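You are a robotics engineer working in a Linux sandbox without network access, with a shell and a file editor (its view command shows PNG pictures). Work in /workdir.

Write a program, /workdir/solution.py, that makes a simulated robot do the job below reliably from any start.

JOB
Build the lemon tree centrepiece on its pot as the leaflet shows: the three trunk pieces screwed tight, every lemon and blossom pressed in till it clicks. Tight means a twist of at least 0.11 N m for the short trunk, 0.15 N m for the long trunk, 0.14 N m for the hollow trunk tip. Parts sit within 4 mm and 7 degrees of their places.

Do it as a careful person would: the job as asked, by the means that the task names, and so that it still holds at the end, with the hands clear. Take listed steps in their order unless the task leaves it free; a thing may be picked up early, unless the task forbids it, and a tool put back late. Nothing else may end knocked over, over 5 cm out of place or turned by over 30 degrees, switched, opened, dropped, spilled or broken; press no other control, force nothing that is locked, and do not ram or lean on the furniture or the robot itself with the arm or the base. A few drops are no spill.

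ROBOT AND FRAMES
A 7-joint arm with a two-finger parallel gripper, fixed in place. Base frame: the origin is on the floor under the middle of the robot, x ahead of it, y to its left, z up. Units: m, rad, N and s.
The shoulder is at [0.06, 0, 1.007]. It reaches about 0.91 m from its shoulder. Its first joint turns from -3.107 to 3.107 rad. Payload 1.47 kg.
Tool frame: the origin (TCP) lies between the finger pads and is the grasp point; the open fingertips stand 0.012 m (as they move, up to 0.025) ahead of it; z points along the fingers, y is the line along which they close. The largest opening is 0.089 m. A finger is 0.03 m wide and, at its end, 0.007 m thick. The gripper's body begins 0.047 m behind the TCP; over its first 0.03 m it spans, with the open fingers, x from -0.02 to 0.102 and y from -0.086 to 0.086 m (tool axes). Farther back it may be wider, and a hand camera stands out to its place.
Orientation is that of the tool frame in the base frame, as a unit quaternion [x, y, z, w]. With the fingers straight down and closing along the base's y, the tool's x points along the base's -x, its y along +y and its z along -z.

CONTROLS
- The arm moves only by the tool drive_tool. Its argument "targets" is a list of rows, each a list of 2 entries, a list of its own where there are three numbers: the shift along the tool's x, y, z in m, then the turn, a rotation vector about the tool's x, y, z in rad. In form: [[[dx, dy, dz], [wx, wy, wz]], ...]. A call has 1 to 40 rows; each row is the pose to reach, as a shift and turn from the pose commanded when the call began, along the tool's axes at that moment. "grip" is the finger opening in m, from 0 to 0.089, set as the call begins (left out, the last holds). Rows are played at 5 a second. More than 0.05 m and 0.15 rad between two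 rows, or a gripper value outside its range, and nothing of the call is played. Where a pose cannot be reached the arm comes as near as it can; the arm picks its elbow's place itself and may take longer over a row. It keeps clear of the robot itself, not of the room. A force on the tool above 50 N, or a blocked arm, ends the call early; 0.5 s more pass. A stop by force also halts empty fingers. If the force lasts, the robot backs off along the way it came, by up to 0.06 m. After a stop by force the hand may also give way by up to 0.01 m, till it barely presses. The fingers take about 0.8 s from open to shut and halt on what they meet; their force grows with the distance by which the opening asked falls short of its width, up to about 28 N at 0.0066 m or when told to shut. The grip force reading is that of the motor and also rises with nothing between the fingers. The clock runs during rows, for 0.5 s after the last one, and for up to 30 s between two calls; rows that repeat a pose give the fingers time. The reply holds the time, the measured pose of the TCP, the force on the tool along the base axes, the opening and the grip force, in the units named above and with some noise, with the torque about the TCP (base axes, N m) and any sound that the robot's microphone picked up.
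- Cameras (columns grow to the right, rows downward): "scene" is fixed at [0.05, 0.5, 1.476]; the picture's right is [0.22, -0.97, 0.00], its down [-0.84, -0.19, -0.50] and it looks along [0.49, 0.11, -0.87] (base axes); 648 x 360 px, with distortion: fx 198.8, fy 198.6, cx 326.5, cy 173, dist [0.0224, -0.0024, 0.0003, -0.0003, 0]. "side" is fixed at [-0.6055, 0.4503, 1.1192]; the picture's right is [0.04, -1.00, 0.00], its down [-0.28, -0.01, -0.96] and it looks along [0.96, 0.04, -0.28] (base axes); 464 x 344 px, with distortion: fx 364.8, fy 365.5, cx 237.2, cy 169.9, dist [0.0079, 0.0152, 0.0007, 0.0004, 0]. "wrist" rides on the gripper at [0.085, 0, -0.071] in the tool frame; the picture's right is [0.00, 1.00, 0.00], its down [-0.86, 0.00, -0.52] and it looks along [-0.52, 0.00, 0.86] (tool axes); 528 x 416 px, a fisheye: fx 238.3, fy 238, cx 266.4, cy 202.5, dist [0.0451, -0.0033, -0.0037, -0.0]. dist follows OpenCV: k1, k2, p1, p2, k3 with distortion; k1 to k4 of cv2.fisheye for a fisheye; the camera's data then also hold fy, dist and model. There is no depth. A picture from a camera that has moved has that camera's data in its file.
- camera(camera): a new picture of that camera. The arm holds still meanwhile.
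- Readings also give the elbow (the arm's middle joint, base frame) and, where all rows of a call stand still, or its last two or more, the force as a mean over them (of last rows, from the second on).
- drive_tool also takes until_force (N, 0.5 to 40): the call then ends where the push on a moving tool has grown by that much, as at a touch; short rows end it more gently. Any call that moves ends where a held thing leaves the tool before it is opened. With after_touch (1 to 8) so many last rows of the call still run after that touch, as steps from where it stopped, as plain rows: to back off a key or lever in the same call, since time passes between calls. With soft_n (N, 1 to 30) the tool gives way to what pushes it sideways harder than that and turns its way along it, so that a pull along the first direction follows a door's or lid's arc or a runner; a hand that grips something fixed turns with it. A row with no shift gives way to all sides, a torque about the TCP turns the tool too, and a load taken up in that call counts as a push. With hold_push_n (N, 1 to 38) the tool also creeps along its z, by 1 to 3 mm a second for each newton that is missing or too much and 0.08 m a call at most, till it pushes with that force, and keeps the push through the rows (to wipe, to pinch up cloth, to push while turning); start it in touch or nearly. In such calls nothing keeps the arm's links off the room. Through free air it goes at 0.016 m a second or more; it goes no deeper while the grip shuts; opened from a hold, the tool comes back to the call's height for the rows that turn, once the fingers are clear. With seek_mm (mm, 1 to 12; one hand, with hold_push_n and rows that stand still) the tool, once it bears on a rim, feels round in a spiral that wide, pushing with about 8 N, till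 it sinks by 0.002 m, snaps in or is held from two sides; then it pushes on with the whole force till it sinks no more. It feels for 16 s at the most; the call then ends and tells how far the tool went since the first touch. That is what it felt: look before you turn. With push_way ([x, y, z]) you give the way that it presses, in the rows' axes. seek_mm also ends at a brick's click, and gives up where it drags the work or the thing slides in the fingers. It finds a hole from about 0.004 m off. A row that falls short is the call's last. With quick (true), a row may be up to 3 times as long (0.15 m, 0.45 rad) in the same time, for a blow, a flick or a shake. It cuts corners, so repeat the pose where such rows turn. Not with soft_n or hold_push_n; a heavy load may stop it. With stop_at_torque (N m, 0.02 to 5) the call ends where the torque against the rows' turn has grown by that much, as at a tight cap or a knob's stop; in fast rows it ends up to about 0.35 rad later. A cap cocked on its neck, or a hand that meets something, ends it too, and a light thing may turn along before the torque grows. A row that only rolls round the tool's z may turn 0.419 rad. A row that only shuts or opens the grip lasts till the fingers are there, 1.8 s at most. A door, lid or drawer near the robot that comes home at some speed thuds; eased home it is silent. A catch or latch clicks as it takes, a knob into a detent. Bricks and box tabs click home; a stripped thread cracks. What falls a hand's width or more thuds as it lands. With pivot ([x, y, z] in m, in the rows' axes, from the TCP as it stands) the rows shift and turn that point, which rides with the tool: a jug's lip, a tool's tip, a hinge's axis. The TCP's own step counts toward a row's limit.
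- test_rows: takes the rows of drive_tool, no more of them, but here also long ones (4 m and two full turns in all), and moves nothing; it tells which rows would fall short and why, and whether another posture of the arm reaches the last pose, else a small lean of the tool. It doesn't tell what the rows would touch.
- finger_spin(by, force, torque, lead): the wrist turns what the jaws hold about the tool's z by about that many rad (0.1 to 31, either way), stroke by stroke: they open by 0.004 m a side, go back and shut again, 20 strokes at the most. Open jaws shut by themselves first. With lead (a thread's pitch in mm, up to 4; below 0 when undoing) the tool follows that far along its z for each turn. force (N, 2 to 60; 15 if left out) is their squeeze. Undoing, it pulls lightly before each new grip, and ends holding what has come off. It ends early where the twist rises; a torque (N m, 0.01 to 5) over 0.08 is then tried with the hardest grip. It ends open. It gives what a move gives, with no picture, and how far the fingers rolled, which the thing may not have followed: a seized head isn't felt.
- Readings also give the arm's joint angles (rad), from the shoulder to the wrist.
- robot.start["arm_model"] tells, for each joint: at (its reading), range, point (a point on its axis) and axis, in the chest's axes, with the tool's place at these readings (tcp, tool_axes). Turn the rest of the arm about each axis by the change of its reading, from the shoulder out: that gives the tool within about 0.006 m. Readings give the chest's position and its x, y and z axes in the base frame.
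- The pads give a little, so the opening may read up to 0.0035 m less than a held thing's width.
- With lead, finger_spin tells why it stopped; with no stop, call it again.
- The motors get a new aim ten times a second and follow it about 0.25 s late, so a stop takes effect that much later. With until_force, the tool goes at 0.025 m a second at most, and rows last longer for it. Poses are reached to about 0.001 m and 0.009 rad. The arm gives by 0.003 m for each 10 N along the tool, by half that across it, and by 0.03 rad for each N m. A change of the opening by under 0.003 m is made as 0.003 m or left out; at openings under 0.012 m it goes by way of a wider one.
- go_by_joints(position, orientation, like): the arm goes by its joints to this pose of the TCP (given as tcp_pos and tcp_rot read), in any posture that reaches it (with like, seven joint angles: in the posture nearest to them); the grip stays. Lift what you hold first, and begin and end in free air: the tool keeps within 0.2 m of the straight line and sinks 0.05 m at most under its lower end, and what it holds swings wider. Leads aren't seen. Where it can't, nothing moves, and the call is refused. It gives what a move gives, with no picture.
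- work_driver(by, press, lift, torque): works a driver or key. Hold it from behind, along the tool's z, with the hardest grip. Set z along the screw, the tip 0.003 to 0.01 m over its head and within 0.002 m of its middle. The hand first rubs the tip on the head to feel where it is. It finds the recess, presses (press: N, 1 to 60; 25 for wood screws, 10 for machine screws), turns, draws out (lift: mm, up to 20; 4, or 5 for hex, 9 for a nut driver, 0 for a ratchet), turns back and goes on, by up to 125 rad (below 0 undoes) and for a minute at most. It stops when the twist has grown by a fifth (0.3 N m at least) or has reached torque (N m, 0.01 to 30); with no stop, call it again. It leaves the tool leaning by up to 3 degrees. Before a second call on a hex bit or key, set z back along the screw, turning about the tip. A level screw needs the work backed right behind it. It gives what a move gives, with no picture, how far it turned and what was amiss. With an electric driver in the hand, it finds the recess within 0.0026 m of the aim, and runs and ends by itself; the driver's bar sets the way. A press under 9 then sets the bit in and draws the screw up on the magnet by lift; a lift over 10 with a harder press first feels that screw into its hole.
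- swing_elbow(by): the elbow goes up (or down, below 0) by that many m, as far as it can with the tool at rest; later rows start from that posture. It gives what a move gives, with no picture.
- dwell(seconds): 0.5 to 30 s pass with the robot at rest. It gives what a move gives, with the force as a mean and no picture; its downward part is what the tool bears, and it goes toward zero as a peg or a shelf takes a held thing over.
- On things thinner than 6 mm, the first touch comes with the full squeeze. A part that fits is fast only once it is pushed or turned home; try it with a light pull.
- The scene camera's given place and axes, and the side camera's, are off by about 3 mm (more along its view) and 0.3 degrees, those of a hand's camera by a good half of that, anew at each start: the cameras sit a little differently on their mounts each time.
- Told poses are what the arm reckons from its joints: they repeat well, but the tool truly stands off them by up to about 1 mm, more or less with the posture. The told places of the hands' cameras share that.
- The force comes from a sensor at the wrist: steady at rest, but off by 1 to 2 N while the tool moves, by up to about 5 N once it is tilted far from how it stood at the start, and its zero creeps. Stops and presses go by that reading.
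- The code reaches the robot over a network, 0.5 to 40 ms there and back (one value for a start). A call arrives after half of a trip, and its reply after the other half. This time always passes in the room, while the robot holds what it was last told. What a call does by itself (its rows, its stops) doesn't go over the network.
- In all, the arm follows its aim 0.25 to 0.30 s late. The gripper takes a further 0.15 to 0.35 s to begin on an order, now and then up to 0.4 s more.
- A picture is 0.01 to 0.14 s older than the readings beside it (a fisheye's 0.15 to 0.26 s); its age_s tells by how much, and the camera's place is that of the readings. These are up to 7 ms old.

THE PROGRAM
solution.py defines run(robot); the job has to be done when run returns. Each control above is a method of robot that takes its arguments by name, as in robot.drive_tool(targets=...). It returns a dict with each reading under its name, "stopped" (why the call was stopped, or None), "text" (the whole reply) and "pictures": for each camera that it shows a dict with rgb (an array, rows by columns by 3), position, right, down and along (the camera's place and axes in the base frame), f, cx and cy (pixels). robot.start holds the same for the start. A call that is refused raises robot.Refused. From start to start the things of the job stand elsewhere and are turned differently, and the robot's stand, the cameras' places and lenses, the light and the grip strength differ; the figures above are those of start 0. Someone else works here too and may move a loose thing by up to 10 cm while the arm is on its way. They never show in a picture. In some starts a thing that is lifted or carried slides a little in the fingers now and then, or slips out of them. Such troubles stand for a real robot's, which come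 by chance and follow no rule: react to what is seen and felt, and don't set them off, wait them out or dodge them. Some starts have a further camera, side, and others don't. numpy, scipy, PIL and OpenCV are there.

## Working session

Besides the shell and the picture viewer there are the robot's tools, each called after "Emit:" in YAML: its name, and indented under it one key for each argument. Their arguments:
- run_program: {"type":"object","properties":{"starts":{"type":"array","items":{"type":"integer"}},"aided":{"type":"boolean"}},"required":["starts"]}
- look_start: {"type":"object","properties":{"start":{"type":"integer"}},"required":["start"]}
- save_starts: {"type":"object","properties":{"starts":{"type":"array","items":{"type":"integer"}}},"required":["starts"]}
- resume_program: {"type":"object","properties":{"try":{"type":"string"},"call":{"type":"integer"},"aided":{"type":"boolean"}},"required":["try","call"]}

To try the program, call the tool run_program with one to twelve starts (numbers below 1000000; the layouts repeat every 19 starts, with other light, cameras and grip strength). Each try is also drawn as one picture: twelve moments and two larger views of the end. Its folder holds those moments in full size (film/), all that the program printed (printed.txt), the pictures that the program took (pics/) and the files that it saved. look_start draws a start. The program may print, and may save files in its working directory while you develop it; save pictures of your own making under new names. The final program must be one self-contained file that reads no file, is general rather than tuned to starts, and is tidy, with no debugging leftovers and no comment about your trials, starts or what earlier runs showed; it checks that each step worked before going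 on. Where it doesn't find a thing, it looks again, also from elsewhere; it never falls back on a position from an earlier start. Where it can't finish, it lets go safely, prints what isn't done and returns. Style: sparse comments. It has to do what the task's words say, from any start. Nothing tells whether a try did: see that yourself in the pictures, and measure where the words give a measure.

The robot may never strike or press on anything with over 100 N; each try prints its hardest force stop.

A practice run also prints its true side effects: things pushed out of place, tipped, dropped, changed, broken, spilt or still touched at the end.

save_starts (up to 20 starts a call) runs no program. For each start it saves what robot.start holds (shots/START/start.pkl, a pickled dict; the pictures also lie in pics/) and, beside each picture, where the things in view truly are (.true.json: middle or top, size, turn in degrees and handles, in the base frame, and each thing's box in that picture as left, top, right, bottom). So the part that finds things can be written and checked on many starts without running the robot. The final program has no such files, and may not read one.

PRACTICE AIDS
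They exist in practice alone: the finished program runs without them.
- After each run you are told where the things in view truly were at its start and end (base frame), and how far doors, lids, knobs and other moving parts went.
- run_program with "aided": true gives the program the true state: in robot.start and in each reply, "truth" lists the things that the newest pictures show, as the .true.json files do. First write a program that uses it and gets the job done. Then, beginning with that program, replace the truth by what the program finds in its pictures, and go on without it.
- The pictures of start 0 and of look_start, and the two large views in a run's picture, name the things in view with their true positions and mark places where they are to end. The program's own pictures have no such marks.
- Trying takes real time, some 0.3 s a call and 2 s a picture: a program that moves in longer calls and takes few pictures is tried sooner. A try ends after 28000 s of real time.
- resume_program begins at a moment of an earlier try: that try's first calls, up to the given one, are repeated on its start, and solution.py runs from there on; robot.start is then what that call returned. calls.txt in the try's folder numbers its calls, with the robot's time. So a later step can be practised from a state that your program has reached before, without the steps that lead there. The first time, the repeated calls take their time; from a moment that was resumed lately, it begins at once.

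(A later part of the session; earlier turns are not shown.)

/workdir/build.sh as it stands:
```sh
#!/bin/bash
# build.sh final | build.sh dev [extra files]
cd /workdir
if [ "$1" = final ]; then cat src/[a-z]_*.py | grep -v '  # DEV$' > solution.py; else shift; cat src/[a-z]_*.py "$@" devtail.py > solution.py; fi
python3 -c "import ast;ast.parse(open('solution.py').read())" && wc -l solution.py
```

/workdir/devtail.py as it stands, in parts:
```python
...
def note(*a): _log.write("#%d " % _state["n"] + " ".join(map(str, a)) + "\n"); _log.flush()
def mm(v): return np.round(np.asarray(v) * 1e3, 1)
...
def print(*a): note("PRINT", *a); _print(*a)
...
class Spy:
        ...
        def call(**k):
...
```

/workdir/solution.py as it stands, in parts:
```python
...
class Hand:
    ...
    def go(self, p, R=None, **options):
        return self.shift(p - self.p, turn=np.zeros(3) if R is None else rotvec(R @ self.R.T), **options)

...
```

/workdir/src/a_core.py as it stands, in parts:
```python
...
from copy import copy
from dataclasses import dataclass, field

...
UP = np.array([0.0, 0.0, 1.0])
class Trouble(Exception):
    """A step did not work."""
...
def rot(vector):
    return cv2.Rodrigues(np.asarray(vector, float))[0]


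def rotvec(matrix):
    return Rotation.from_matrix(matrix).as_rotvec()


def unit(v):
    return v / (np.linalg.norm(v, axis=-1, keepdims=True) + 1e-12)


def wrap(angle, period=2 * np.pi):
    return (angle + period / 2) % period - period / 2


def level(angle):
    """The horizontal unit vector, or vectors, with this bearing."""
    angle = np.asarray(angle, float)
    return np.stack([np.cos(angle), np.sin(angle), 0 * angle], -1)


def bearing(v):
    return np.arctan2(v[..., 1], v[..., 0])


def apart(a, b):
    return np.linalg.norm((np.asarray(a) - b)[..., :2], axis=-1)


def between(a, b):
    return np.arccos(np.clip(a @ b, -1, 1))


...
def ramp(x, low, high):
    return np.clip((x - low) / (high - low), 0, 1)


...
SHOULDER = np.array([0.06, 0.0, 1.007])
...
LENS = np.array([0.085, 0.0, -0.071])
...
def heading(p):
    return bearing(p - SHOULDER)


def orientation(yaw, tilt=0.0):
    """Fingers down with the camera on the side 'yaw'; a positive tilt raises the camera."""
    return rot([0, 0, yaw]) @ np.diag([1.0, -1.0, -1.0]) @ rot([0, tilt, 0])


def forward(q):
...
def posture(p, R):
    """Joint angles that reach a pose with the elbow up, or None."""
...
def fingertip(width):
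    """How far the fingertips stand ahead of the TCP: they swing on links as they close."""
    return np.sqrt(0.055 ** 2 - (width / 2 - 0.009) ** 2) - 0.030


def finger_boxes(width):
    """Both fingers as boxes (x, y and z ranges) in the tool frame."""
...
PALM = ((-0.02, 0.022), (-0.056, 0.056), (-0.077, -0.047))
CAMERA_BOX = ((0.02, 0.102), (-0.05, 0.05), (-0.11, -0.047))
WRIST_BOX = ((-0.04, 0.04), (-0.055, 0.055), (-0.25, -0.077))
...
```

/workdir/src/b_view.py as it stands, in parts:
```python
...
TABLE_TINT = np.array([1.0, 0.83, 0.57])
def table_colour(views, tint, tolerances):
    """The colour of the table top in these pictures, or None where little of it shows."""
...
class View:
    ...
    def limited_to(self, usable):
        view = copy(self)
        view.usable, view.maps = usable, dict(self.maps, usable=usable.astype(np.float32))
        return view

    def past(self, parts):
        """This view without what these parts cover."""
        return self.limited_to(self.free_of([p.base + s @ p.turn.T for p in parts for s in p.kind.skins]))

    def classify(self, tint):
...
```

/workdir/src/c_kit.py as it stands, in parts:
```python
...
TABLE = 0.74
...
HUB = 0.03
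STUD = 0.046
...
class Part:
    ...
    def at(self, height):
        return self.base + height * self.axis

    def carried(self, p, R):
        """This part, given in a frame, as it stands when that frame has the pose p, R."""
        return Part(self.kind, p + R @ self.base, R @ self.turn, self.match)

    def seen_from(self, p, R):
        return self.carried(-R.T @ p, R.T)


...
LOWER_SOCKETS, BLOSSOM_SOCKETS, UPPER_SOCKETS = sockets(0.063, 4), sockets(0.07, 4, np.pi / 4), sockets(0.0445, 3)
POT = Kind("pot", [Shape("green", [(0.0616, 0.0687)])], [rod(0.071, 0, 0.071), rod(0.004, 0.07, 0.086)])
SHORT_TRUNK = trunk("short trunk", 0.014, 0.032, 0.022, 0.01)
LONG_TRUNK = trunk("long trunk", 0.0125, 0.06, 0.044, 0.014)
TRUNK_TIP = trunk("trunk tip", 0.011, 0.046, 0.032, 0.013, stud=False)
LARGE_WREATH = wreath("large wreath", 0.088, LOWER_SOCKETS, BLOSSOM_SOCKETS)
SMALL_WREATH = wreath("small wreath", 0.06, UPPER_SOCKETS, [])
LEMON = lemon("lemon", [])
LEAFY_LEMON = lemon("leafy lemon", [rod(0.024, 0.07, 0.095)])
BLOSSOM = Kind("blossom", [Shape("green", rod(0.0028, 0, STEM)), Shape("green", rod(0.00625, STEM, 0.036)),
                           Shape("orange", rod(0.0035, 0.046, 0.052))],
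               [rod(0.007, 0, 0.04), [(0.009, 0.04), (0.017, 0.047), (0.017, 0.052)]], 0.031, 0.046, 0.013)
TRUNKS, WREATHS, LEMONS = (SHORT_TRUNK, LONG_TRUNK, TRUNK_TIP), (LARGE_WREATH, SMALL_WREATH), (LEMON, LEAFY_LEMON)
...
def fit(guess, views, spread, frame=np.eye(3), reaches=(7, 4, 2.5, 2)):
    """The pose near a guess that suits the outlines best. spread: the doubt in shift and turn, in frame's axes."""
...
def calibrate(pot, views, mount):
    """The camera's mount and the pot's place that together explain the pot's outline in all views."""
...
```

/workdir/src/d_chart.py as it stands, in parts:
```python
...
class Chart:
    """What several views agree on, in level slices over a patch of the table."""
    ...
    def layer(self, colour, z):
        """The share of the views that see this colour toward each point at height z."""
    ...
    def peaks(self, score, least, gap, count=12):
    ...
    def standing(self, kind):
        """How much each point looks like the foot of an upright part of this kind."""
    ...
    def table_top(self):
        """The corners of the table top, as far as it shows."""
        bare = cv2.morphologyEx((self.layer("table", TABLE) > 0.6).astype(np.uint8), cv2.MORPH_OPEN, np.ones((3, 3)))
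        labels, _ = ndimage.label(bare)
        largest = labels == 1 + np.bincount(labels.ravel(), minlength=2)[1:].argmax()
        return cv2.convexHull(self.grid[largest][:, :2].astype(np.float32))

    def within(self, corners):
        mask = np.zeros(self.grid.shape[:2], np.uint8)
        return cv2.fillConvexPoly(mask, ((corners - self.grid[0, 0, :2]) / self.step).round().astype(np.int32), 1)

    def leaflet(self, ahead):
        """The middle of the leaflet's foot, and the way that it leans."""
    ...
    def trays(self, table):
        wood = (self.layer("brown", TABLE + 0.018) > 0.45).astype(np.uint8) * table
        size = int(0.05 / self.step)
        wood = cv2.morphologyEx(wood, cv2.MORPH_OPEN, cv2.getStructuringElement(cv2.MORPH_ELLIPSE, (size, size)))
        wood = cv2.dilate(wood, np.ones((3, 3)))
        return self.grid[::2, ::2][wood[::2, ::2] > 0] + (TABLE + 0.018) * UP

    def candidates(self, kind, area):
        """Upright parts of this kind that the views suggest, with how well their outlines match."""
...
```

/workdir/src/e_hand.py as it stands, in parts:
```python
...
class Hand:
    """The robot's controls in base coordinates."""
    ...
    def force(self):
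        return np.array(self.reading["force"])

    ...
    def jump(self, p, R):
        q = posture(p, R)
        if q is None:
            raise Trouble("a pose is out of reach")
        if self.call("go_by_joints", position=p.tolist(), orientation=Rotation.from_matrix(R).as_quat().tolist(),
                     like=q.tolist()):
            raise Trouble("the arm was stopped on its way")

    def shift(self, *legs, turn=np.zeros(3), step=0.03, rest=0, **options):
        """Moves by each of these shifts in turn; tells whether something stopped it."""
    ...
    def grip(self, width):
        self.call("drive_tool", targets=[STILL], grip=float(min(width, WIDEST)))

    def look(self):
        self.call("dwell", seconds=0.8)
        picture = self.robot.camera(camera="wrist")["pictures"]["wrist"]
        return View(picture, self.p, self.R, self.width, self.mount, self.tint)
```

View /workdir/v/a.png

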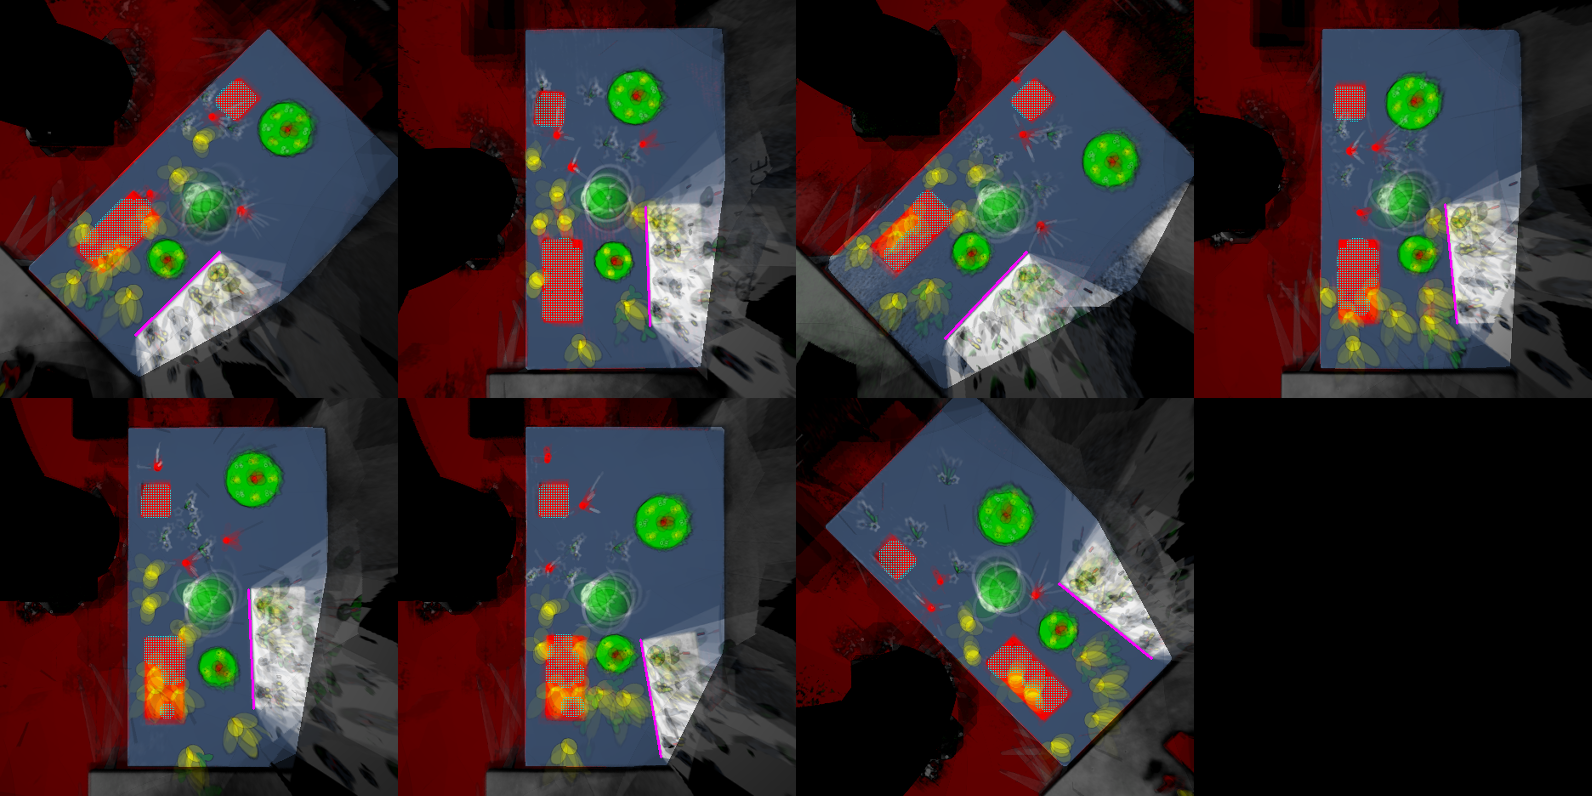

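```bash
cd /workdir && python3 - <<'E'
s=open('src/d_chart.py').read()
s=s.replace('''        wood = (self.layer("brown", TABLE + 0.018) > 0.45).astype(np.uint8) * table
''','''        wood = self.layer("brown", TABLE + 0.018) + 0.5 * self.layer("yellow", TABLE + 0.018) > 0.45
        wood = wood.astype(np.uint8) * table
''').replace("size = int(0.05 / self.step)","size = int(0.07 / self.step)")
s=s.replace("cv2.getStructuringElement(cv2.MORPH_ELLIPSE, (size, size)))\n        wood = cv2.dilate(wood, np.ones((3, 3)))","cv2.getStructuringElement(cv2.MORPH_ELLIPSE, (size, size)))\n        wood = cv2.dilate(wood, np.ones((9, 9))) * (self.layer(\"table\", TABLE + 0.018) < 0.7)")
open('src/d_chart.py','w').write(s)
E
cat > src/f_room.py <<'E'


# ---------------------------------------------------------------- room to move

def leaflet_points(foot, turn):
    along, up = np.meshgrid(np.arange(-0.22, 0.221, 0.01), np.arange(0, 0.311, 0.01))
    edge = foot + along.reshape(-1, 1) * level(turn + np.pi / 2)
    up = up.reshape(-1, 1)
    return np.r_[edge + up * (np.sin(0.5) * level(turn) + np.cos(0.5) * UP), edge + (0.19 - 0.14 * up) * level(turn)
                 + up * np.cos(0.5) * UP]


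def fence_points(corners):
    """A wall round the far sides of the table, for whatever stands beyond them."""
    box = cv2.boxPoints(cv2.minAreaRect(corners))
    middle, points = box.mean(0), []
    for a, b in zip(box, np.roll(box, 1, 0)):
        outward = unit((a + b) / 2 - middle)
        if outward @ unit(SHOULDER[:2] - middle) < 0.6:
            points += [[*p, z] for p in np.linspace(a, b, 50) + 0.06 * outward for z in np.arange(TABLE, 1.0, 0.025)]
    return np.array(points)


def box_gap(points, boxes):
    boxes = np.array(boxes)
    outside = np.maximum(boxes[:, None, :, 0] - points, points - boxes[:, None, :, 1]).clip(0)
    return np.sqrt((outside ** 2).sum(-1).min(initial=1.0))


def clearance(cloud, p, R, width, held=None):
    """The least distance from the hand, and what it holds, to the table and to these points."""
    boxes = finger_boxes(width)[:4] + [PALM, CAMERA_BOX, WRIST_BOX]
    local = (cloud - p) @ R
    local = local[(np.abs(local - [0.02, 0, -0.07]) < [0.15, 0.13, 0.22]).all(1)]
    ends = np.array(boxes) * R[2, :, None]
    lowest = min(ends.min(2).sum(1).min(), (ends * [[1], [-1], [1]]).min(2).sum(1).min())
    gap = p[2] + lowest - TABLE
    if held is not None:
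        q = (local - held.base) @ held.turn
        gap = min(gap, box_gap(np.c_[np.hypot(q[:, 0], q[:, 1]), q[:, 2]],
                               [((0, held.kind.radius), (0, held.kind.height))]))
    local[:, 1] = np.abs(local[:, 1])
    return min(gap, box_gap(local, boxes))


def forearm_clearance(cloud, q):
    joints = forward(q)[2]
    spine = np.r_[np.linspace(joints[3], joints[4], 10), joints[6:]]
    tall = cloud[cloud[:, 2] > spine[:, 2].min() - 0.1]
    return np.linalg.norm(tall[:, None] - spine, axis=-1).min(initial=1.0) - 0.06


def in_hand(kind, tilt):
    """The pose in the tool frame of a part that is gripped with this tilt."""
    turn = orientation(0, tilt).T
    # A wreath's low hub leaves room only for the lower corner of tilted pads.
    aside = -0.01 * np.clip(tilt / 0.3, -1, 1) if kind in WREATHS else 0.0
    contact = np.array([aside, 0, fingertip(kind.width) - kind.grip_depth])
    return Part(kind, contact - kind.grip_height * turn[:, 2], turn)


def tool_pose(part, held):
    """Where the tool is when the part that it holds has this pose."""
    R = part.turn @ held.turn.T
    return part.base - R @ held.base, R


def spun(part, angle):
    return Part(part.kind, part.base, part.turn @ rot(angle * UP), part.match)


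def ease(cloud, part, held, width, rises):
    """How freely the hand can come straight down on a part, or with it: 0 or less where it cannot."""
    p, R = tool_pose(part, held)
    q = posture(p, R)
    if q is None or posture(p + max(rises) * UP, R) is None:
        return -1.0
    cloud = cloud[(apart(cloud, p) < 0.2) | (cloud[:, 2] > 0.86)]
    gap = forearm_clearance(cloud, q)
    for rise in rises:
        gap = min(gap, clearance(cloud, p + rise * UP, R, width))
        if gap < 0.0025:
            return gap - 0.0025
    awkward = 0.1 * abs(q[6]) / np.pi + 0.3 * ramp(abs(q[6]), 2.5, 3) + 0.5 * ramp(-abs(q[5]), -0.5, 0)
    return (min(gap / 0.01, 1) + 0.3 * min(gap / 0.03, 1)) * (1 - 0.7 * awkward)


def route(cloud, q0, p, R, width, held):
    """Poses that lead from joint angles q0 to a pose, as low over the table as is safe."""
    p0, R0 = forward(q0)[:2]
    q1 = posture(p, R)
    if q1 is None:
        return None

    def raised(p, R, z):
        p = np.r_[p[:2], max(z, p[2])]
        for _ in range(20):
            q = posture(p, R)
            if q is not None:
                return p, R, q
            p = p - 0.015 * level(heading(p))

    def gap(q):
        return min(clearance(cloud, *forward(q)[:2], width, held), forearm_clearance(cloud, q))

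    def clear(a, b):
        count = int(np.abs(a - b)[:6].max() / 0.04 + abs(a - b)[6] / 0.15) + 3
        ends = gap(a), gap(b)
        for share in np.linspace(0, 1, count):
            travelled = np.linalg.norm(forward(a + share * (b - a))[0] - [forward(a)[0], forward(b)[0]], axis=1)
            if gap(a + share * (b - a)) < min(0.025, *(0.7 * np.maximum(ends, 0.003) + 0.1 * travelled)):
                return False
        return True

    if clear(q0, q1):
        return [(p, R)]
    for z in np.arange(min(p0[2], p[2]) + 0.03, 1.25, 0.03):
        stops = [raised(a, A, z) for a, A in ((p0, R0), (p, R)) if a[2] < z]
        if None not in stops:
            postures = [q0] + [s[2] for s in stops] + [q1]
            if all(clear(a, b) for a, b in zip(postures, postures[1:])):
                return [s[:2] for s in stops] + [(p, R)]
    return None
E
cat > src/g_build.py <<'E'


# ---------------------------------------------------------------- building

KIT = [SHORT_TRUNK, LARGE_WREATH, LONG_TRUNK] + [LEMON] * 7 + [BLOSSOM] * 4 + [SMALL_WREATH, TRUNK_TIP, LEAFY_LEMON]
TILTS = (0, 0.15, -0.15, 0.3, -0.3, 0.42, -0.45, 0.52, 0.62, -0.6, 0.75, -0.75, 0.9, -0.9, 1.05, 1.2)
TWIST = 0.19
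GIVE = 0.00055


@dataclass(eq=False)
class Seat:
    """Where a part's foot ends, on the part that bears it. entry: how far it slides in, or on, to get there."""
    kind: Kind
    bearer: Part
    offset: np.ndarray
    entry: float
    yaw: float = 0.0

    @property
    def place(self):
        return Part(self.kind, self.bearer.base + self.bearer.turn @ self.offset, rot(self.yaw * UP))


class Builder:
    def __init__(self, robot):
        self.hand = Hand(robot)
        self.fixed, self.loose, self.built = np.zeros((0, 3)), [], []
        self.held = self.origin = None
        self.front = 0.0

    # -- moving

    def cloud(self, without=None):
        return np.concatenate([self.fixed] + [p.points for p in self.loose + self.built if p is not without])

    def way_to(self, p, R):
        return route(self.cloud(), self.hand.joints, p, R, self.hand.width, self.held)

    def travel(self, *poses):
        """Goes to the first of these poses that has a free way."""
        for pose in poses:
            for p, R in self.way_to(*pose) or []:
                self.hand.jump(p, R)
            if np.linalg.norm(self.hand.p - pose[0]) < 0.004:
                return
        raise Trouble("there is no free way")

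    def steer(self, point, target, tolerance=0.00025):
        """Brings a point, given in the tool frame, to a target."""
        for _ in range(5):
            error = target - self.hand.p - self.hand.R @ point
            if np.linalg.norm(error) < tolerance:
                return
            if self.hand.shift(error, step=0.012, rest=1, until_force=6):
                raise Trouble("the hand met something")

    def rise(self, height):
        if self.hand.shift(height * UP, step=0.012):
            raise Trouble("the hand was stopped on its way up")

    # -- looking

    def look_from(self, poses):
        views = []
        for pose in poses:
            if self.way_to(*pose):
                self.travel(pose)
                views.append(self.hand.look())
        return views

    @staticmethod
    def outlook(direction, radius, z, turn, tilt=0.0):
        return np.r_[(SHOULDER + radius * level(direction))[:2], z], orientation(direction + turn, tilt)

    def find_pot(self):
        hand, views = self.hand, []
        for radius, directions in ((0.38, (-0.7, 0, 0.7)), (0.45, (1.2, 0.35, -0.35, -1.2))):
            for direction in directions:
                hand.jump(*self.outlook(direction, radius, 1.05, 2.9))
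                views.append(hand.look())
            colour = table_colour(views, TABLE_TINT, [0.16, 0.12, 0.08, 0.05, 0.03])
            hand.tint = TABLE_TINT if colour is None else colour / colour[0]
            for view in views:
                view.classify(hand.tint)
            chart = Chart(views, (0.4, 0), 0.7, 0.005)
            for foot, _ in chart.peaks(chart.standing(POT), 0.4, 0.1):
                return Part(POT, foot)
        raise Trouble("the pot was not found")

    def calibrate_on(self, pot):
        hand, views, ahead = self.hand, [], heading(pot.base)
        poses = [(pot.at(0.27), turn, 0) for turn in (2.6, 0.5, -1.6)]
        poses += [(pot.at(0.16), turn, 0) for turn in (-2.6, -0.9, 0.9, 2.6)]
        poses += [(pot.at(0.2) + 0.07 * side * level(ahead + np.pi / 2), 2.6, 0) for side in (-1, 1)]
        poses += [(pot.at(0.2) - 0.07 * level(ahead), 0, 0.3)]
        for p, turn, tilt in poses:
            hand.jump(p, orientation(ahead + turn, tilt))
            views.append(hand.look())
        hand.mount, pot = calibrate(pot, views, hand.mount)
        note("mount", mm(hand.mount), pot.base)  # DEV
        self.built = [pot]

    def survey(self, thorough=False):
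        """Finds the parts that are still to be built in."""
        pot = self.built[0]
        ahead = heading(pot.base)
        poses = [self.outlook(ahead + a, 0.38, 1.05, 2.9) for a in (1.1, 0.55, 0, -0.55, -1.1)]
        poses += [self.outlook(ahead + a, 0.58, 1.07, 0, 0.3) for a in (-0.8, -0.27, 0.27, 0.8)]
        if thorough:
            poses += [self.outlook(ahead + a, 0.5, 1.06, 1.5 * np.sign(a)) for a in (0.9, 0.4, -0.4, -0.9)]
        views = [v.past(self.built) for v in self.look_from(poses)]
        chart = Chart(views, pot.base, 0.72, 0.003)
        if not len(self.fixed):
            self.table = chart.table_top()
            foot, self.front = Chart(views, pot.base, 0.7, 0.005).leaflet(ahead)
            self.leaflet = leaflet_points(foot, self.front)
            self.fixed = np.r_[self.leaflet, fence_points(self.table), chart.trays(chart.within(self.table))]
        wanted = list(KIT)
        for part in self.built[1:]:
            wanted.remove(part.kind)
        self.loose = identify(chart, chart.within(self.table), wanted)
        for part in self.loose: note("found", part.kind.name, part.base, "%.2f" % part.match)  # DEV
        if len(self.loose) < len(wanted) and not thorough:
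            self.survey(True)

    def nearer(self, view, part):
        return [p for p in self.loose + self.built if p is not part and apart(p.base, part.base) < 0.2
                and np.linalg.norm(p.at(0.03) - view.eye) < np.linalg.norm(part.at(0.03) - view.eye)]

    def measure(self, part, views, spread, **options):
        found = fit(part, views, spread, **options)
        note("measure", part.kind.name, mm(found.base - part.base), mm(rotvec(found.turn @ part.turn.T)), "%.2f" % found.match, found.base, versus(found, views[-1]))  # DEV
        if found.match < 0.25:
            raise Trouble(f"the {part.kind.name} is not where it was")
        part.base, part.turn = found.base, found.turn

    def measure_tree(self, bearer, views):
        """Measures a part of the tree anew, and moves the rest along with it."""
        above = [p for p in self.built if p.base[2] > bearer.base[2]]
        before = copy(bearer)
        yaw = 0.05 * bool(bearer.kind.period)
        self.measure(bearer, [v.past(above) for v in views], [0.002, 0.002, 0.001, 0.002, 0.002, yaw])
        for part in self.built:
            if part is not bearer:
                part.base = part.base + (bearer.base - before.base) * [1, 1, 0]

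    def look_in_hand(self):
        """Takes a picture, follows a slide of the held part, and returns the view past that part."""
        view = self.hand.look()
        if self.hand.width < self.held.kind.width - 0.008:
            raise Trouble(f"the {self.held.kind.name} is gone from the hand")
        guess, close = self.held.carried(view.tcp, view.tool), view.limited_to(view.round_fingers)
        firm = fit(guess, [close], [0.0003, 0.0003, 0.0003, 0.004, 0.006, 0.01], view.tool, reaches=(3, 2, 2))
        slid = fit(guess, [close], [0.002, 0.0005, 0.004, 0.005, 0.05, 0.01], view.tool, reaches=(12, 7, 4, 2.5, 2))
        found = slid if slid.match > firm.match + 0.08 else firm
        for f in (firm, slid): note("held", f is found, mm(f.seen_from(view.tcp, view.tool).base - self.held.base), mm(view.tool.T @ rotvec(f.turn @ guess.turn.T)), "%.2f" % f.match, versus(f, view))  # DEV
        self.held = found.seen_from(view.tcp, view.tool)
        return view.past([found])

    # -- picking

    def plan(self, seats):
        """The part, its grip and the seat that leave the hand the most room."""
        kind, best = seats[0].kind, (0,)
        parts = sorted((p for p in self.loose if p.kind is kind), key=lambda p: apart(p.base, SHOULDER))
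        if not parts:
            raise Trouble(f"no {kind.name} was found")
        spins = np.arange(0, 2 * np.pi, np.pi / 12)
        for part in parts[len(seats) - 1::-1] + parts[len(seats):]:
            about_part, about_seat = self.cloud(part), self.cloud(part)
            for tilt in TILTS:
                if best[0] > 1.3 - abs(tilt):
                    break
                held = in_hand(kind, tilt)
                picks = [(ease(about_part, spun(part, a), held, kind.width + 0.016, (0, 0.03, 0.07)), a) for a in spins]
                for value, spin in sorted(picks)[:-7 if kind.period else -2:-1]:
                    if value - abs(tilt) <= best[0] - 1e-9 and best[0] > 0 or value <= 0:
                        break
                    for seat in seats:
                        for a in spin + np.arange(0, 6.28, kind.period) if kind.period else spins:
                            goal = ease(about_seat, spun(seat.place, a), held, kind.width + 0.008, (0, 0.025, 0.06))
                            score = min(value, goal) + 0.1 * (value + goal) - abs(tilt)
                            if goal > 0 and (len(best) == 1 or score > best[0]):
                                best = score, part, spin, held, seat, a
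            if len(best) > 1:
                note("plan", kind.name, best[1].base, "score %.2f" % best[0], "tilt %.2f" % between(-best[3].axis, UP))  # DEV
                return best[1:]
        raise Trouble(f"no {kind.name} can be reached")

    def pick(self, part, spin, held):
        hand, kind = self.hand, part.kind
        hand.grip(kind.width + 0.016)
        p, R = tool_pose(spun(part, spin), held)
        overhead = -(R @ LENS) * [1, 1, 0]
        self.travel(*[(p + rise * UP + share * overhead, R) for rise in (0.1, 0.15) for share in (0.75, 0.35, 0)])
        start, views = copy(part), []

        def look_again():
            view = hand.look()
            views.append(view.past(self.nearer(view, part)))
            self.measure(copy(part), views[-1:], [0.004, 0.004, 0.001, 0, 0, 0.05 * bool(kind.period)])
            part.base, part.turn = start.base, start.turn
            self.measure(part, views, [0.004, 0.004, 0.002, 0, 0, 0.05 * bool(kind.period)])

        look_again()
        above = max(0.035, part.points[:, 2].max() + 0.012 - (p + 0.025 * R[:, 2])[2])
        self.travel((part.base - R @ held.base + above * UP, R))
        look_again()
        self.steer(held.base, part.base + above * UP, 0.001)
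        self.steer(held.base, part.base, 0.0006)
        look_again()
        self.steer(held.base, part.base)
        self.origin, self.held = spun(part, spin), spun(part, spin).seen_from(hand.p, hand.R)
        self.loose.remove(part)
        hand.grip(0)
        self.rise(0.035)
        self.look_in_hand()

    # -- placing

    def foot(self):
        return self.hand.p + self.hand.R @ self.held.base

    def bear_down(self, zero, force, floor, step=0.0015):
        """Lowers the held part until it bears with this force, clicks or reaches the floor; gives way sideways."""
        hand, heard = self.hand, len(self.hand.sounds)
        for _ in range(40):
            load = hand.force - zero
            if load[2] >= force or self.foot()[2] <= floor or "snap" in " ".join(hand.sounds[heard:]):
                break
            aside = 0.0002 * (load - np.clip(load, -0.7, 0.7)) * [1, 1, 0]
            down = min(step, GIVE * (force - load[2]) + 0.0004) if load[2] > 1 else step
            if hand.shift(aside - down * UP, rest=2):
                raise Trouble("the hand was stopped as it pushed")
        return hand.force[2] - zero[2]

    def unload(self, zero):
        for _ in range(4):
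            load = self.hand.force - zero
            if np.linalg.norm(load) < 1.5:
                return
            self.hand.shift(load * [0.0002, 0.0002, 0.85 * GIVE], step=0.004, rest=2)

    def feel_in(self, seat):
        """Tries the likeliest spots with light touches until the held part enters; returns the force at rest."""
        hand, aim = self.hand, seat.place.base + seat.entry * UP
        ticks = np.arange(-0.003, 0.0031, 0.0001)
        spots = aim + np.stack(np.meshgrid(ticks, ticks, [0.0]), -1).reshape(-1, 3)
        odds = np.exp(-0.5 * (apart(spots, aim) / 0.0008) ** 2) + 0.01 * np.exp(-apart(spots, aim) / 0.001)
        rim, rise = aim[2], 0.004
        for touch in range(45):
            self.steer(self.held.base, np.r_[spots[odds.argmax(), :2], rim + rise])
            zero = hand.force
            self.bear_down(zero, 1.5, rim - 0.004)
            note("peck", touch, mm(self.foot() - aim), hand.force - zero)  # DEV
            if self.foot()[2] < rim - 0.0033:
                return zero
            rim, rise = (self.foot()[2] if touch == 0 else max(rim, self.foot()[2])), 0.0012
            odds *= 1 - 0.97 * np.exp(-(apart(spots, self.foot()) / 0.00055) ** 4)
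            self.rise(0.003)
        raise Trouble(f"the {seat.kind.name} does not go in")

    def let_go(self):
        kind, self.held = self.held.kind, None
        self.hand.grip(kind.width + 0.008)

    def screw_tight(self, part):
        hand = self.hand
        R = hand.R
        for _ in range(4):
            if hand.call("finger_spin", by=31.0, force=15.0, torque=0.12, lead=1.25):
                break
        hand.go(hand.p, R, rest=1)
        zero = hand.reading["ft_torque"][2]
        hand.grip(0)
        for _ in range(30):
            twist = hand.reading["ft_torque"][2] - zero
            if twist >= TWIST - 0.001:
                break
            hand.shift(np.zeros(3), turn=-np.clip(0.6 * (TWIST - twist), 0.015, 0.04) * UP, rest=2)
        else:
            raise Trouble(f"the {part.kind.name} does not come tight")
        hand.grip(part.kind.width + 0.008)

    def place(self, seat, spin):
        hand, kind = self.hand, seat.kind
        p, R = tool_pose(spun(seat.place, spin), self.held)
        p = p + seat.entry * UP
        overhead = -(R @ LENS) * [1, 1, 0]
        self.travel(*[(p + rise * UP + share * overhead, R)
                      for rise, share in ((0.04, 0.3), (0.04, 0), (0.07, 0), (0.1, 0))])
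        views = [self.look_in_hand()]
        if kind not in WREATHS:
            self.measure_tree(seat.bearer, views)
        p, R = tool_pose(spun(seat.place, spin), self.held)
        hand.jump(p + (seat.entry + 0.015) * UP, R)
        views.append(self.look_in_hand())
        if kind not in WREATHS:
            self.measure_tree(seat.bearer, views)
        zero = self.feel_in(seat)
        self.bear_down(zero, 4, seat.place.base[2] - 0.004, 0.002)
        note("down", mm(self.foot() - seat.place.base))  # DEV
        if kind not in TRUNKS + WREATHS:
            self.bear_down(zero, 26, seat.place.base[2] - 0.006, 0.002)
            note("pressed", mm(self.foot() - seat.place.base), hand.force - zero)  # DEV
        self.unload(zero)
        part = Part(kind, seat.place.base, hand.R @ self.held.turn if kind.period else np.eye(3))
        if kind in TRUNKS:
            self.held = None
            self.screw_tight(part)
        else:
            self.let_go()
        self.built.append(part)
        self.rise(0.06)
        return part

    def inspect(self, part):
        """Measures a part that is built in, from the hand's side and from across."""
        views = [self.hand.look()]
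        if part.kind in TRUNKS + WREATHS:
            ahead, top = heading(part.base), part.at(part.kind.height + 0.07)
            views += self.look_from([(top, orientation(ahead + turn)) for turn in (2.1, 0, -2.1)])
            self.measure_tree(part, views)
        else:
            self.measure(copy(part), views, [0.0005, 0.0005, 0.003, 0.01, 0.01, 0])

    def mount(self, seats):
        """Builds one part into one of these seats, and strikes that seat off."""
        part, spin, held, seat, goal_spin = self.plan(seats)
        self.pick(part, spin, held)
        part = self.place(seat, goal_spin)
        self.inspect(part)
        seats.remove(seat)
        return part

    def fill(self, seats):
        while seats:
            part = self.mount(seats)
        return part

    def build(self):
        self.calibrate_on(self.find_pot())
        self.survey()
        pot = self.built[0]
        short = self.fill([Seat(SHORT_TRUNK, pot, 0.07 * UP, 0.016)])
        large = self.fill([Seat(LARGE_WREATH, short, 0.032 * UP, STUD, self.front)])
        long = self.fill([Seat(LONG_TRUNK, large, HUB * UP, 0.016)])
        self.fill([Seat(LEMON, large, s - 0.013 * UP, 0.013) for s in LOWER_SOCKETS])
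        self.fill([Seat(BLOSSOM, large, s - 0.013 * UP, 0.013) for s in BLOSSOM_SOCKETS])
        facing = bearing(large.turn[:, 0])
        facing = self.front + np.pi + wrap(facing - self.front, np.pi / 2)
        small = self.fill([Seat(SMALL_WREATH, long, 0.06 * UP, STUD, facing)])
        tip = self.fill([Seat(TRUNK_TIP, small, HUB * UP, 0.016)])
        self.fill([Seat(LEMON, small, s - 0.013 * UP, 0.013) for s in UPPER_SOCKETS])
        self.fill([Seat(LEAFY_LEMON, tip, 0.033 * UP, 0.013)])


def run(robot):
    try:
        Builder(robot).build()
    except Trouble as trouble:
        print("Not done:", trouble)
E
cat >> src/d_chart.py <<'E'


def identify(chart, area, wanted):
    """The parts in a chart that best account for the wanted kinds."""
    def best(kind, count, least):
        parts = sorted(chart.candidates(kind, area), key=lambda p: -p.match)
        return [p for p in parts if p.match > least][:count]

    found = best(LEMON, wanted.count(LEMON) + wanted.count(LEAFY_LEMON), 0.42)
    if found and LEAFY_LEMON in wanted:
        leaves = chart.share("green", 0.08, 0.02)
        leafy = max(found, key=lambda p: leaves.ravel()[apart(chart.grid, p.base).argmin()])
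        leafy.kind = LEAFY_LEMON
    found += best(BLOSSOM, wanted.count(BLOSSOM), 0.17)
    for kind in WREATHS:
        found += best(kind, wanted.count(kind), 0.35)
    choices = [best(kind, 4, 0.35) + [None] for kind in TRUNKS if kind in wanted]
    sets = [[p for p in parts if p] for parts in product(*choices)]
    sets = [s for s in sets if all(apart(a.base, b.base) > 0.02 for a, b in combinations(s, 2))]
    return found + max(sets, key=lambda s: sum(p.match for p in s))
E
sed -i 's/^from dataclasses import dataclass, field/from dataclasses import dataclass, field\nfrom itertools import combinations, product/' src/a_core.py
cat >> devtail.py <<'E'
_NAME = {LEMON:'lemon pick',BLOSSOM:'blossom pick',SHORT_TRUNK:'short trunk',LONG_TRUNK:'long trunk',TRUNK_TIP:'hollow trunk tip',LARGE_WREATH:'large leaf wreath',SMALL_WREATH:'small leaf wreath'}
_MID = {LEMON:.037,BLOSSOM:.0255,SHORT_TRUNK:.039,LONG_TRUNK:.053,TRUNK_TIP:.023,LARGE_WREATH:.015,SMALL_WREATH:.015}
def versus(part, view):
    T = [t for t in (getattr(view, "truth", None) or []) if t["name"] == _NAME.get(part.kind)]
    if not T: return ""
    c = part.at(_MID[part.kind]); t = min(T, key=lambda t: np.linalg.norm(c - t["centre"]))
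    return "| true-me %s tilt %s/%.1f" % (mm(t["centre"] - c), t.get("tilt"), np.degrees(between(part.axis, UP)))
E
./build.sh dev
```

```text
1181 solution.py
```

Emit:
run_program:
  starts: [32,21]
  aided: true

```text
start 32: the program ran to its end; ended at 348 s after 195 calls; force stops 0; side effects: none; picture: runs/011_start32/film.png
truly, at the start (base frame, m): large leaf wreath middle [0.699, -0.199, 0.755], turned 178.0 degrees; small leaf wreath middle [0.576, 0.452, 0.755], turned 8.0 degrees; short trunk middle [0.367, -0.246, 0.779], turned -80.0 degrees; long trunk middle [0.466, 0.09, 0.793], turned -54.0 degrees; hollow trunk tip middle [0.609, 0.011, 0.763], turned 118.0 degrees; lemon pick middle [0.452, 0.327, 0.777], turned -16.0 degrees; lemon pick middle [0.351, 0.532, 0.783], turned -90.0 degrees; lemon pick middle [0.351, 0.458, 0.783], turned -90.0 degrees; lemon pick middle [0.345, 0.129, 0.777], turned 100.0 degrees; lemon pick middle [0.427, 0.532, 0.783], turned -90.0 degrees; lemon pick middle [0.335, 0.231, 0.777], turned 31.0 degrees; lemon pick middle [0.63, 0.641, 0.777], turned 109.0 degrees; blossom pick middle [0.466, -0.105, 0.765], turned -162.0 degrees; blossom pick middle [0.387, 0.004, 0.765], turned 160.0 degrees; blossom pick middle [0.476, -0.033, 0.765], turned 156.0 degrees; blossom pick middle [0.514, 0.041, 0.765], turned 178.0 degrees
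truly, at the end (base frame, m): large leaf wreath middle [0.515, 0.211, 0.857], turned 177.0 degrees; small leaf wreath middle [0.576, 0.452, 0.755], turned 8.0 degrees; short trunk middle [0.514, 0.21, 0.849], turned -2.0 degrees; long trunk middle [0.466, 0.09, 0.793], turned -54.0 degrees; hollow trunk tip middle [0.609, 0.011, 0.763], turned 118.0 degrees; lemon pick middle [0.452, 0.327, 0.777], turned -16.0 degrees; lemon pick middle [0.351, 0.532, 0.783], turned -90.0 degrees; lemon pick middle [0.351, 0.458, 0.783], turned -90.0 degrees; lemon pick middle [0.345, 0.129, 0.777], turned 100.0 degrees; lemon pick middle [0.427, 0.532, 0.783], turned -90.0 degrees; lemon pick middle [0.335, 0.231, 0.777], turned 31.0 degrees; lemon pick middle [0.63, 0.641, 0.777], turned 109.0 degrees; blossom pick middle [0.466, -0.105, 0.765], turned -162.0 degrees; blossom pick middle [0.387, 0.004, 0.765], turned 160.0 degrees; blossom pick middle [0.476, -0.033, 0.765], turned 156.0 degrees; blossom pick middle [0.514, 0.041, 0.765], turned 178.0 degrees
Not done: the large wreath is not where it was

start 21: the program ran to its end; ended at 346 s after 192 calls; force stops 0; side effects: none; picture: runs/011_start21/film.png
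truly, at the start (base frame, m): large leaf wreath middle [0.646, -0.343, 0.755], turned 114.0 degrees; small leaf wreath middle [0.57, 0.226, 0.755], turned 80.0 degrees; short trunk middle [0.425, -0.102, 0.779], turned -2.0 degrees; long trunk middle [0.372, -0.214, 0.793], turned -76.0 degrees; hollow trunk tip middle [0.675, -0.181, 0.763], turned 100.0 degrees; lemon pick middle [0.299, 0.284, 0.777], turned 143.0 degrees; lemon pick middle [0.313, 0.1, 0.777], turned 161.0 degrees; lemon pick middle [0.394, 0.087, 0.777], turned 68.0 degrees; lemon pick middle [0.295, -0.12, 0.777], turned -56.0 degrees; lemon pick middle [0.453, 0.51, 0.777], turned 35.0 degrees; lemon pick middle [0.639, 0.063, 0.777], turned -55.0 degrees; lemon pick middle [0.37, -0.003, 0.777], turned 38.0 degrees; blossom pick middle [0.605, -0.137, 0.765], turned -2.0 degrees; blossom pick middle [0.321, -0.372, 0.765], turned -23.0 degrees; blossom pick middle [0.538, -0.18, 0.765], turned -52.0 degrees; blossom pick middle [0.487, -0.346, 0.765], turned -75.0 degrees
truly, at the end (base frame, m): large leaf wreath middle [0.514, 0.01, 0.857], turned 178.0 degrees; small leaf wreath middle [0.57, 0.226, 0.755], turned 80.0 degrees; short trunk middle [0.514, 0.01, 0.849], turned 19.0 degrees; long trunk middle [0.372, -0.214, 0.793], turned -76.0 degrees; hollow trunk tip middle [0.675, -0.181, 0.763], turned 100.0 degrees; lemon pick middle [0.299, 0.284, 0.777], turned 143.0 degrees; lemon pick middle [0.313, 0.1, 0.777], turned 161.0 degrees; lemon pick middle [0.394, 0.087, 0.777], turned 68.0 degrees; lemon pick middle [0.295, -0.12, 0.777], turned -56.0 degrees; lemon pick middle [0.453, 0.51, 0.777], turned 35.0 degrees; lemon pick middle [0.639, 0.063, 0.777], turned -55.0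 degrees; lemon pick middle [0.37, -0.003, 0.777], turned 38.0 degrees; blossom pick middle [0.605, -0.137, 0.765], turned -2.0 degrees; blossom pick middle [0.321, -0.372, 0.765], turned -23.0 degrees; blossom pick middle [0.538, -0.18, 0.765], turned -52.0 degrees; blossom pick middle [0.487, -0.346, 0.765], turned -75.0 degrees
Not done: the large wreath is not where it was
```

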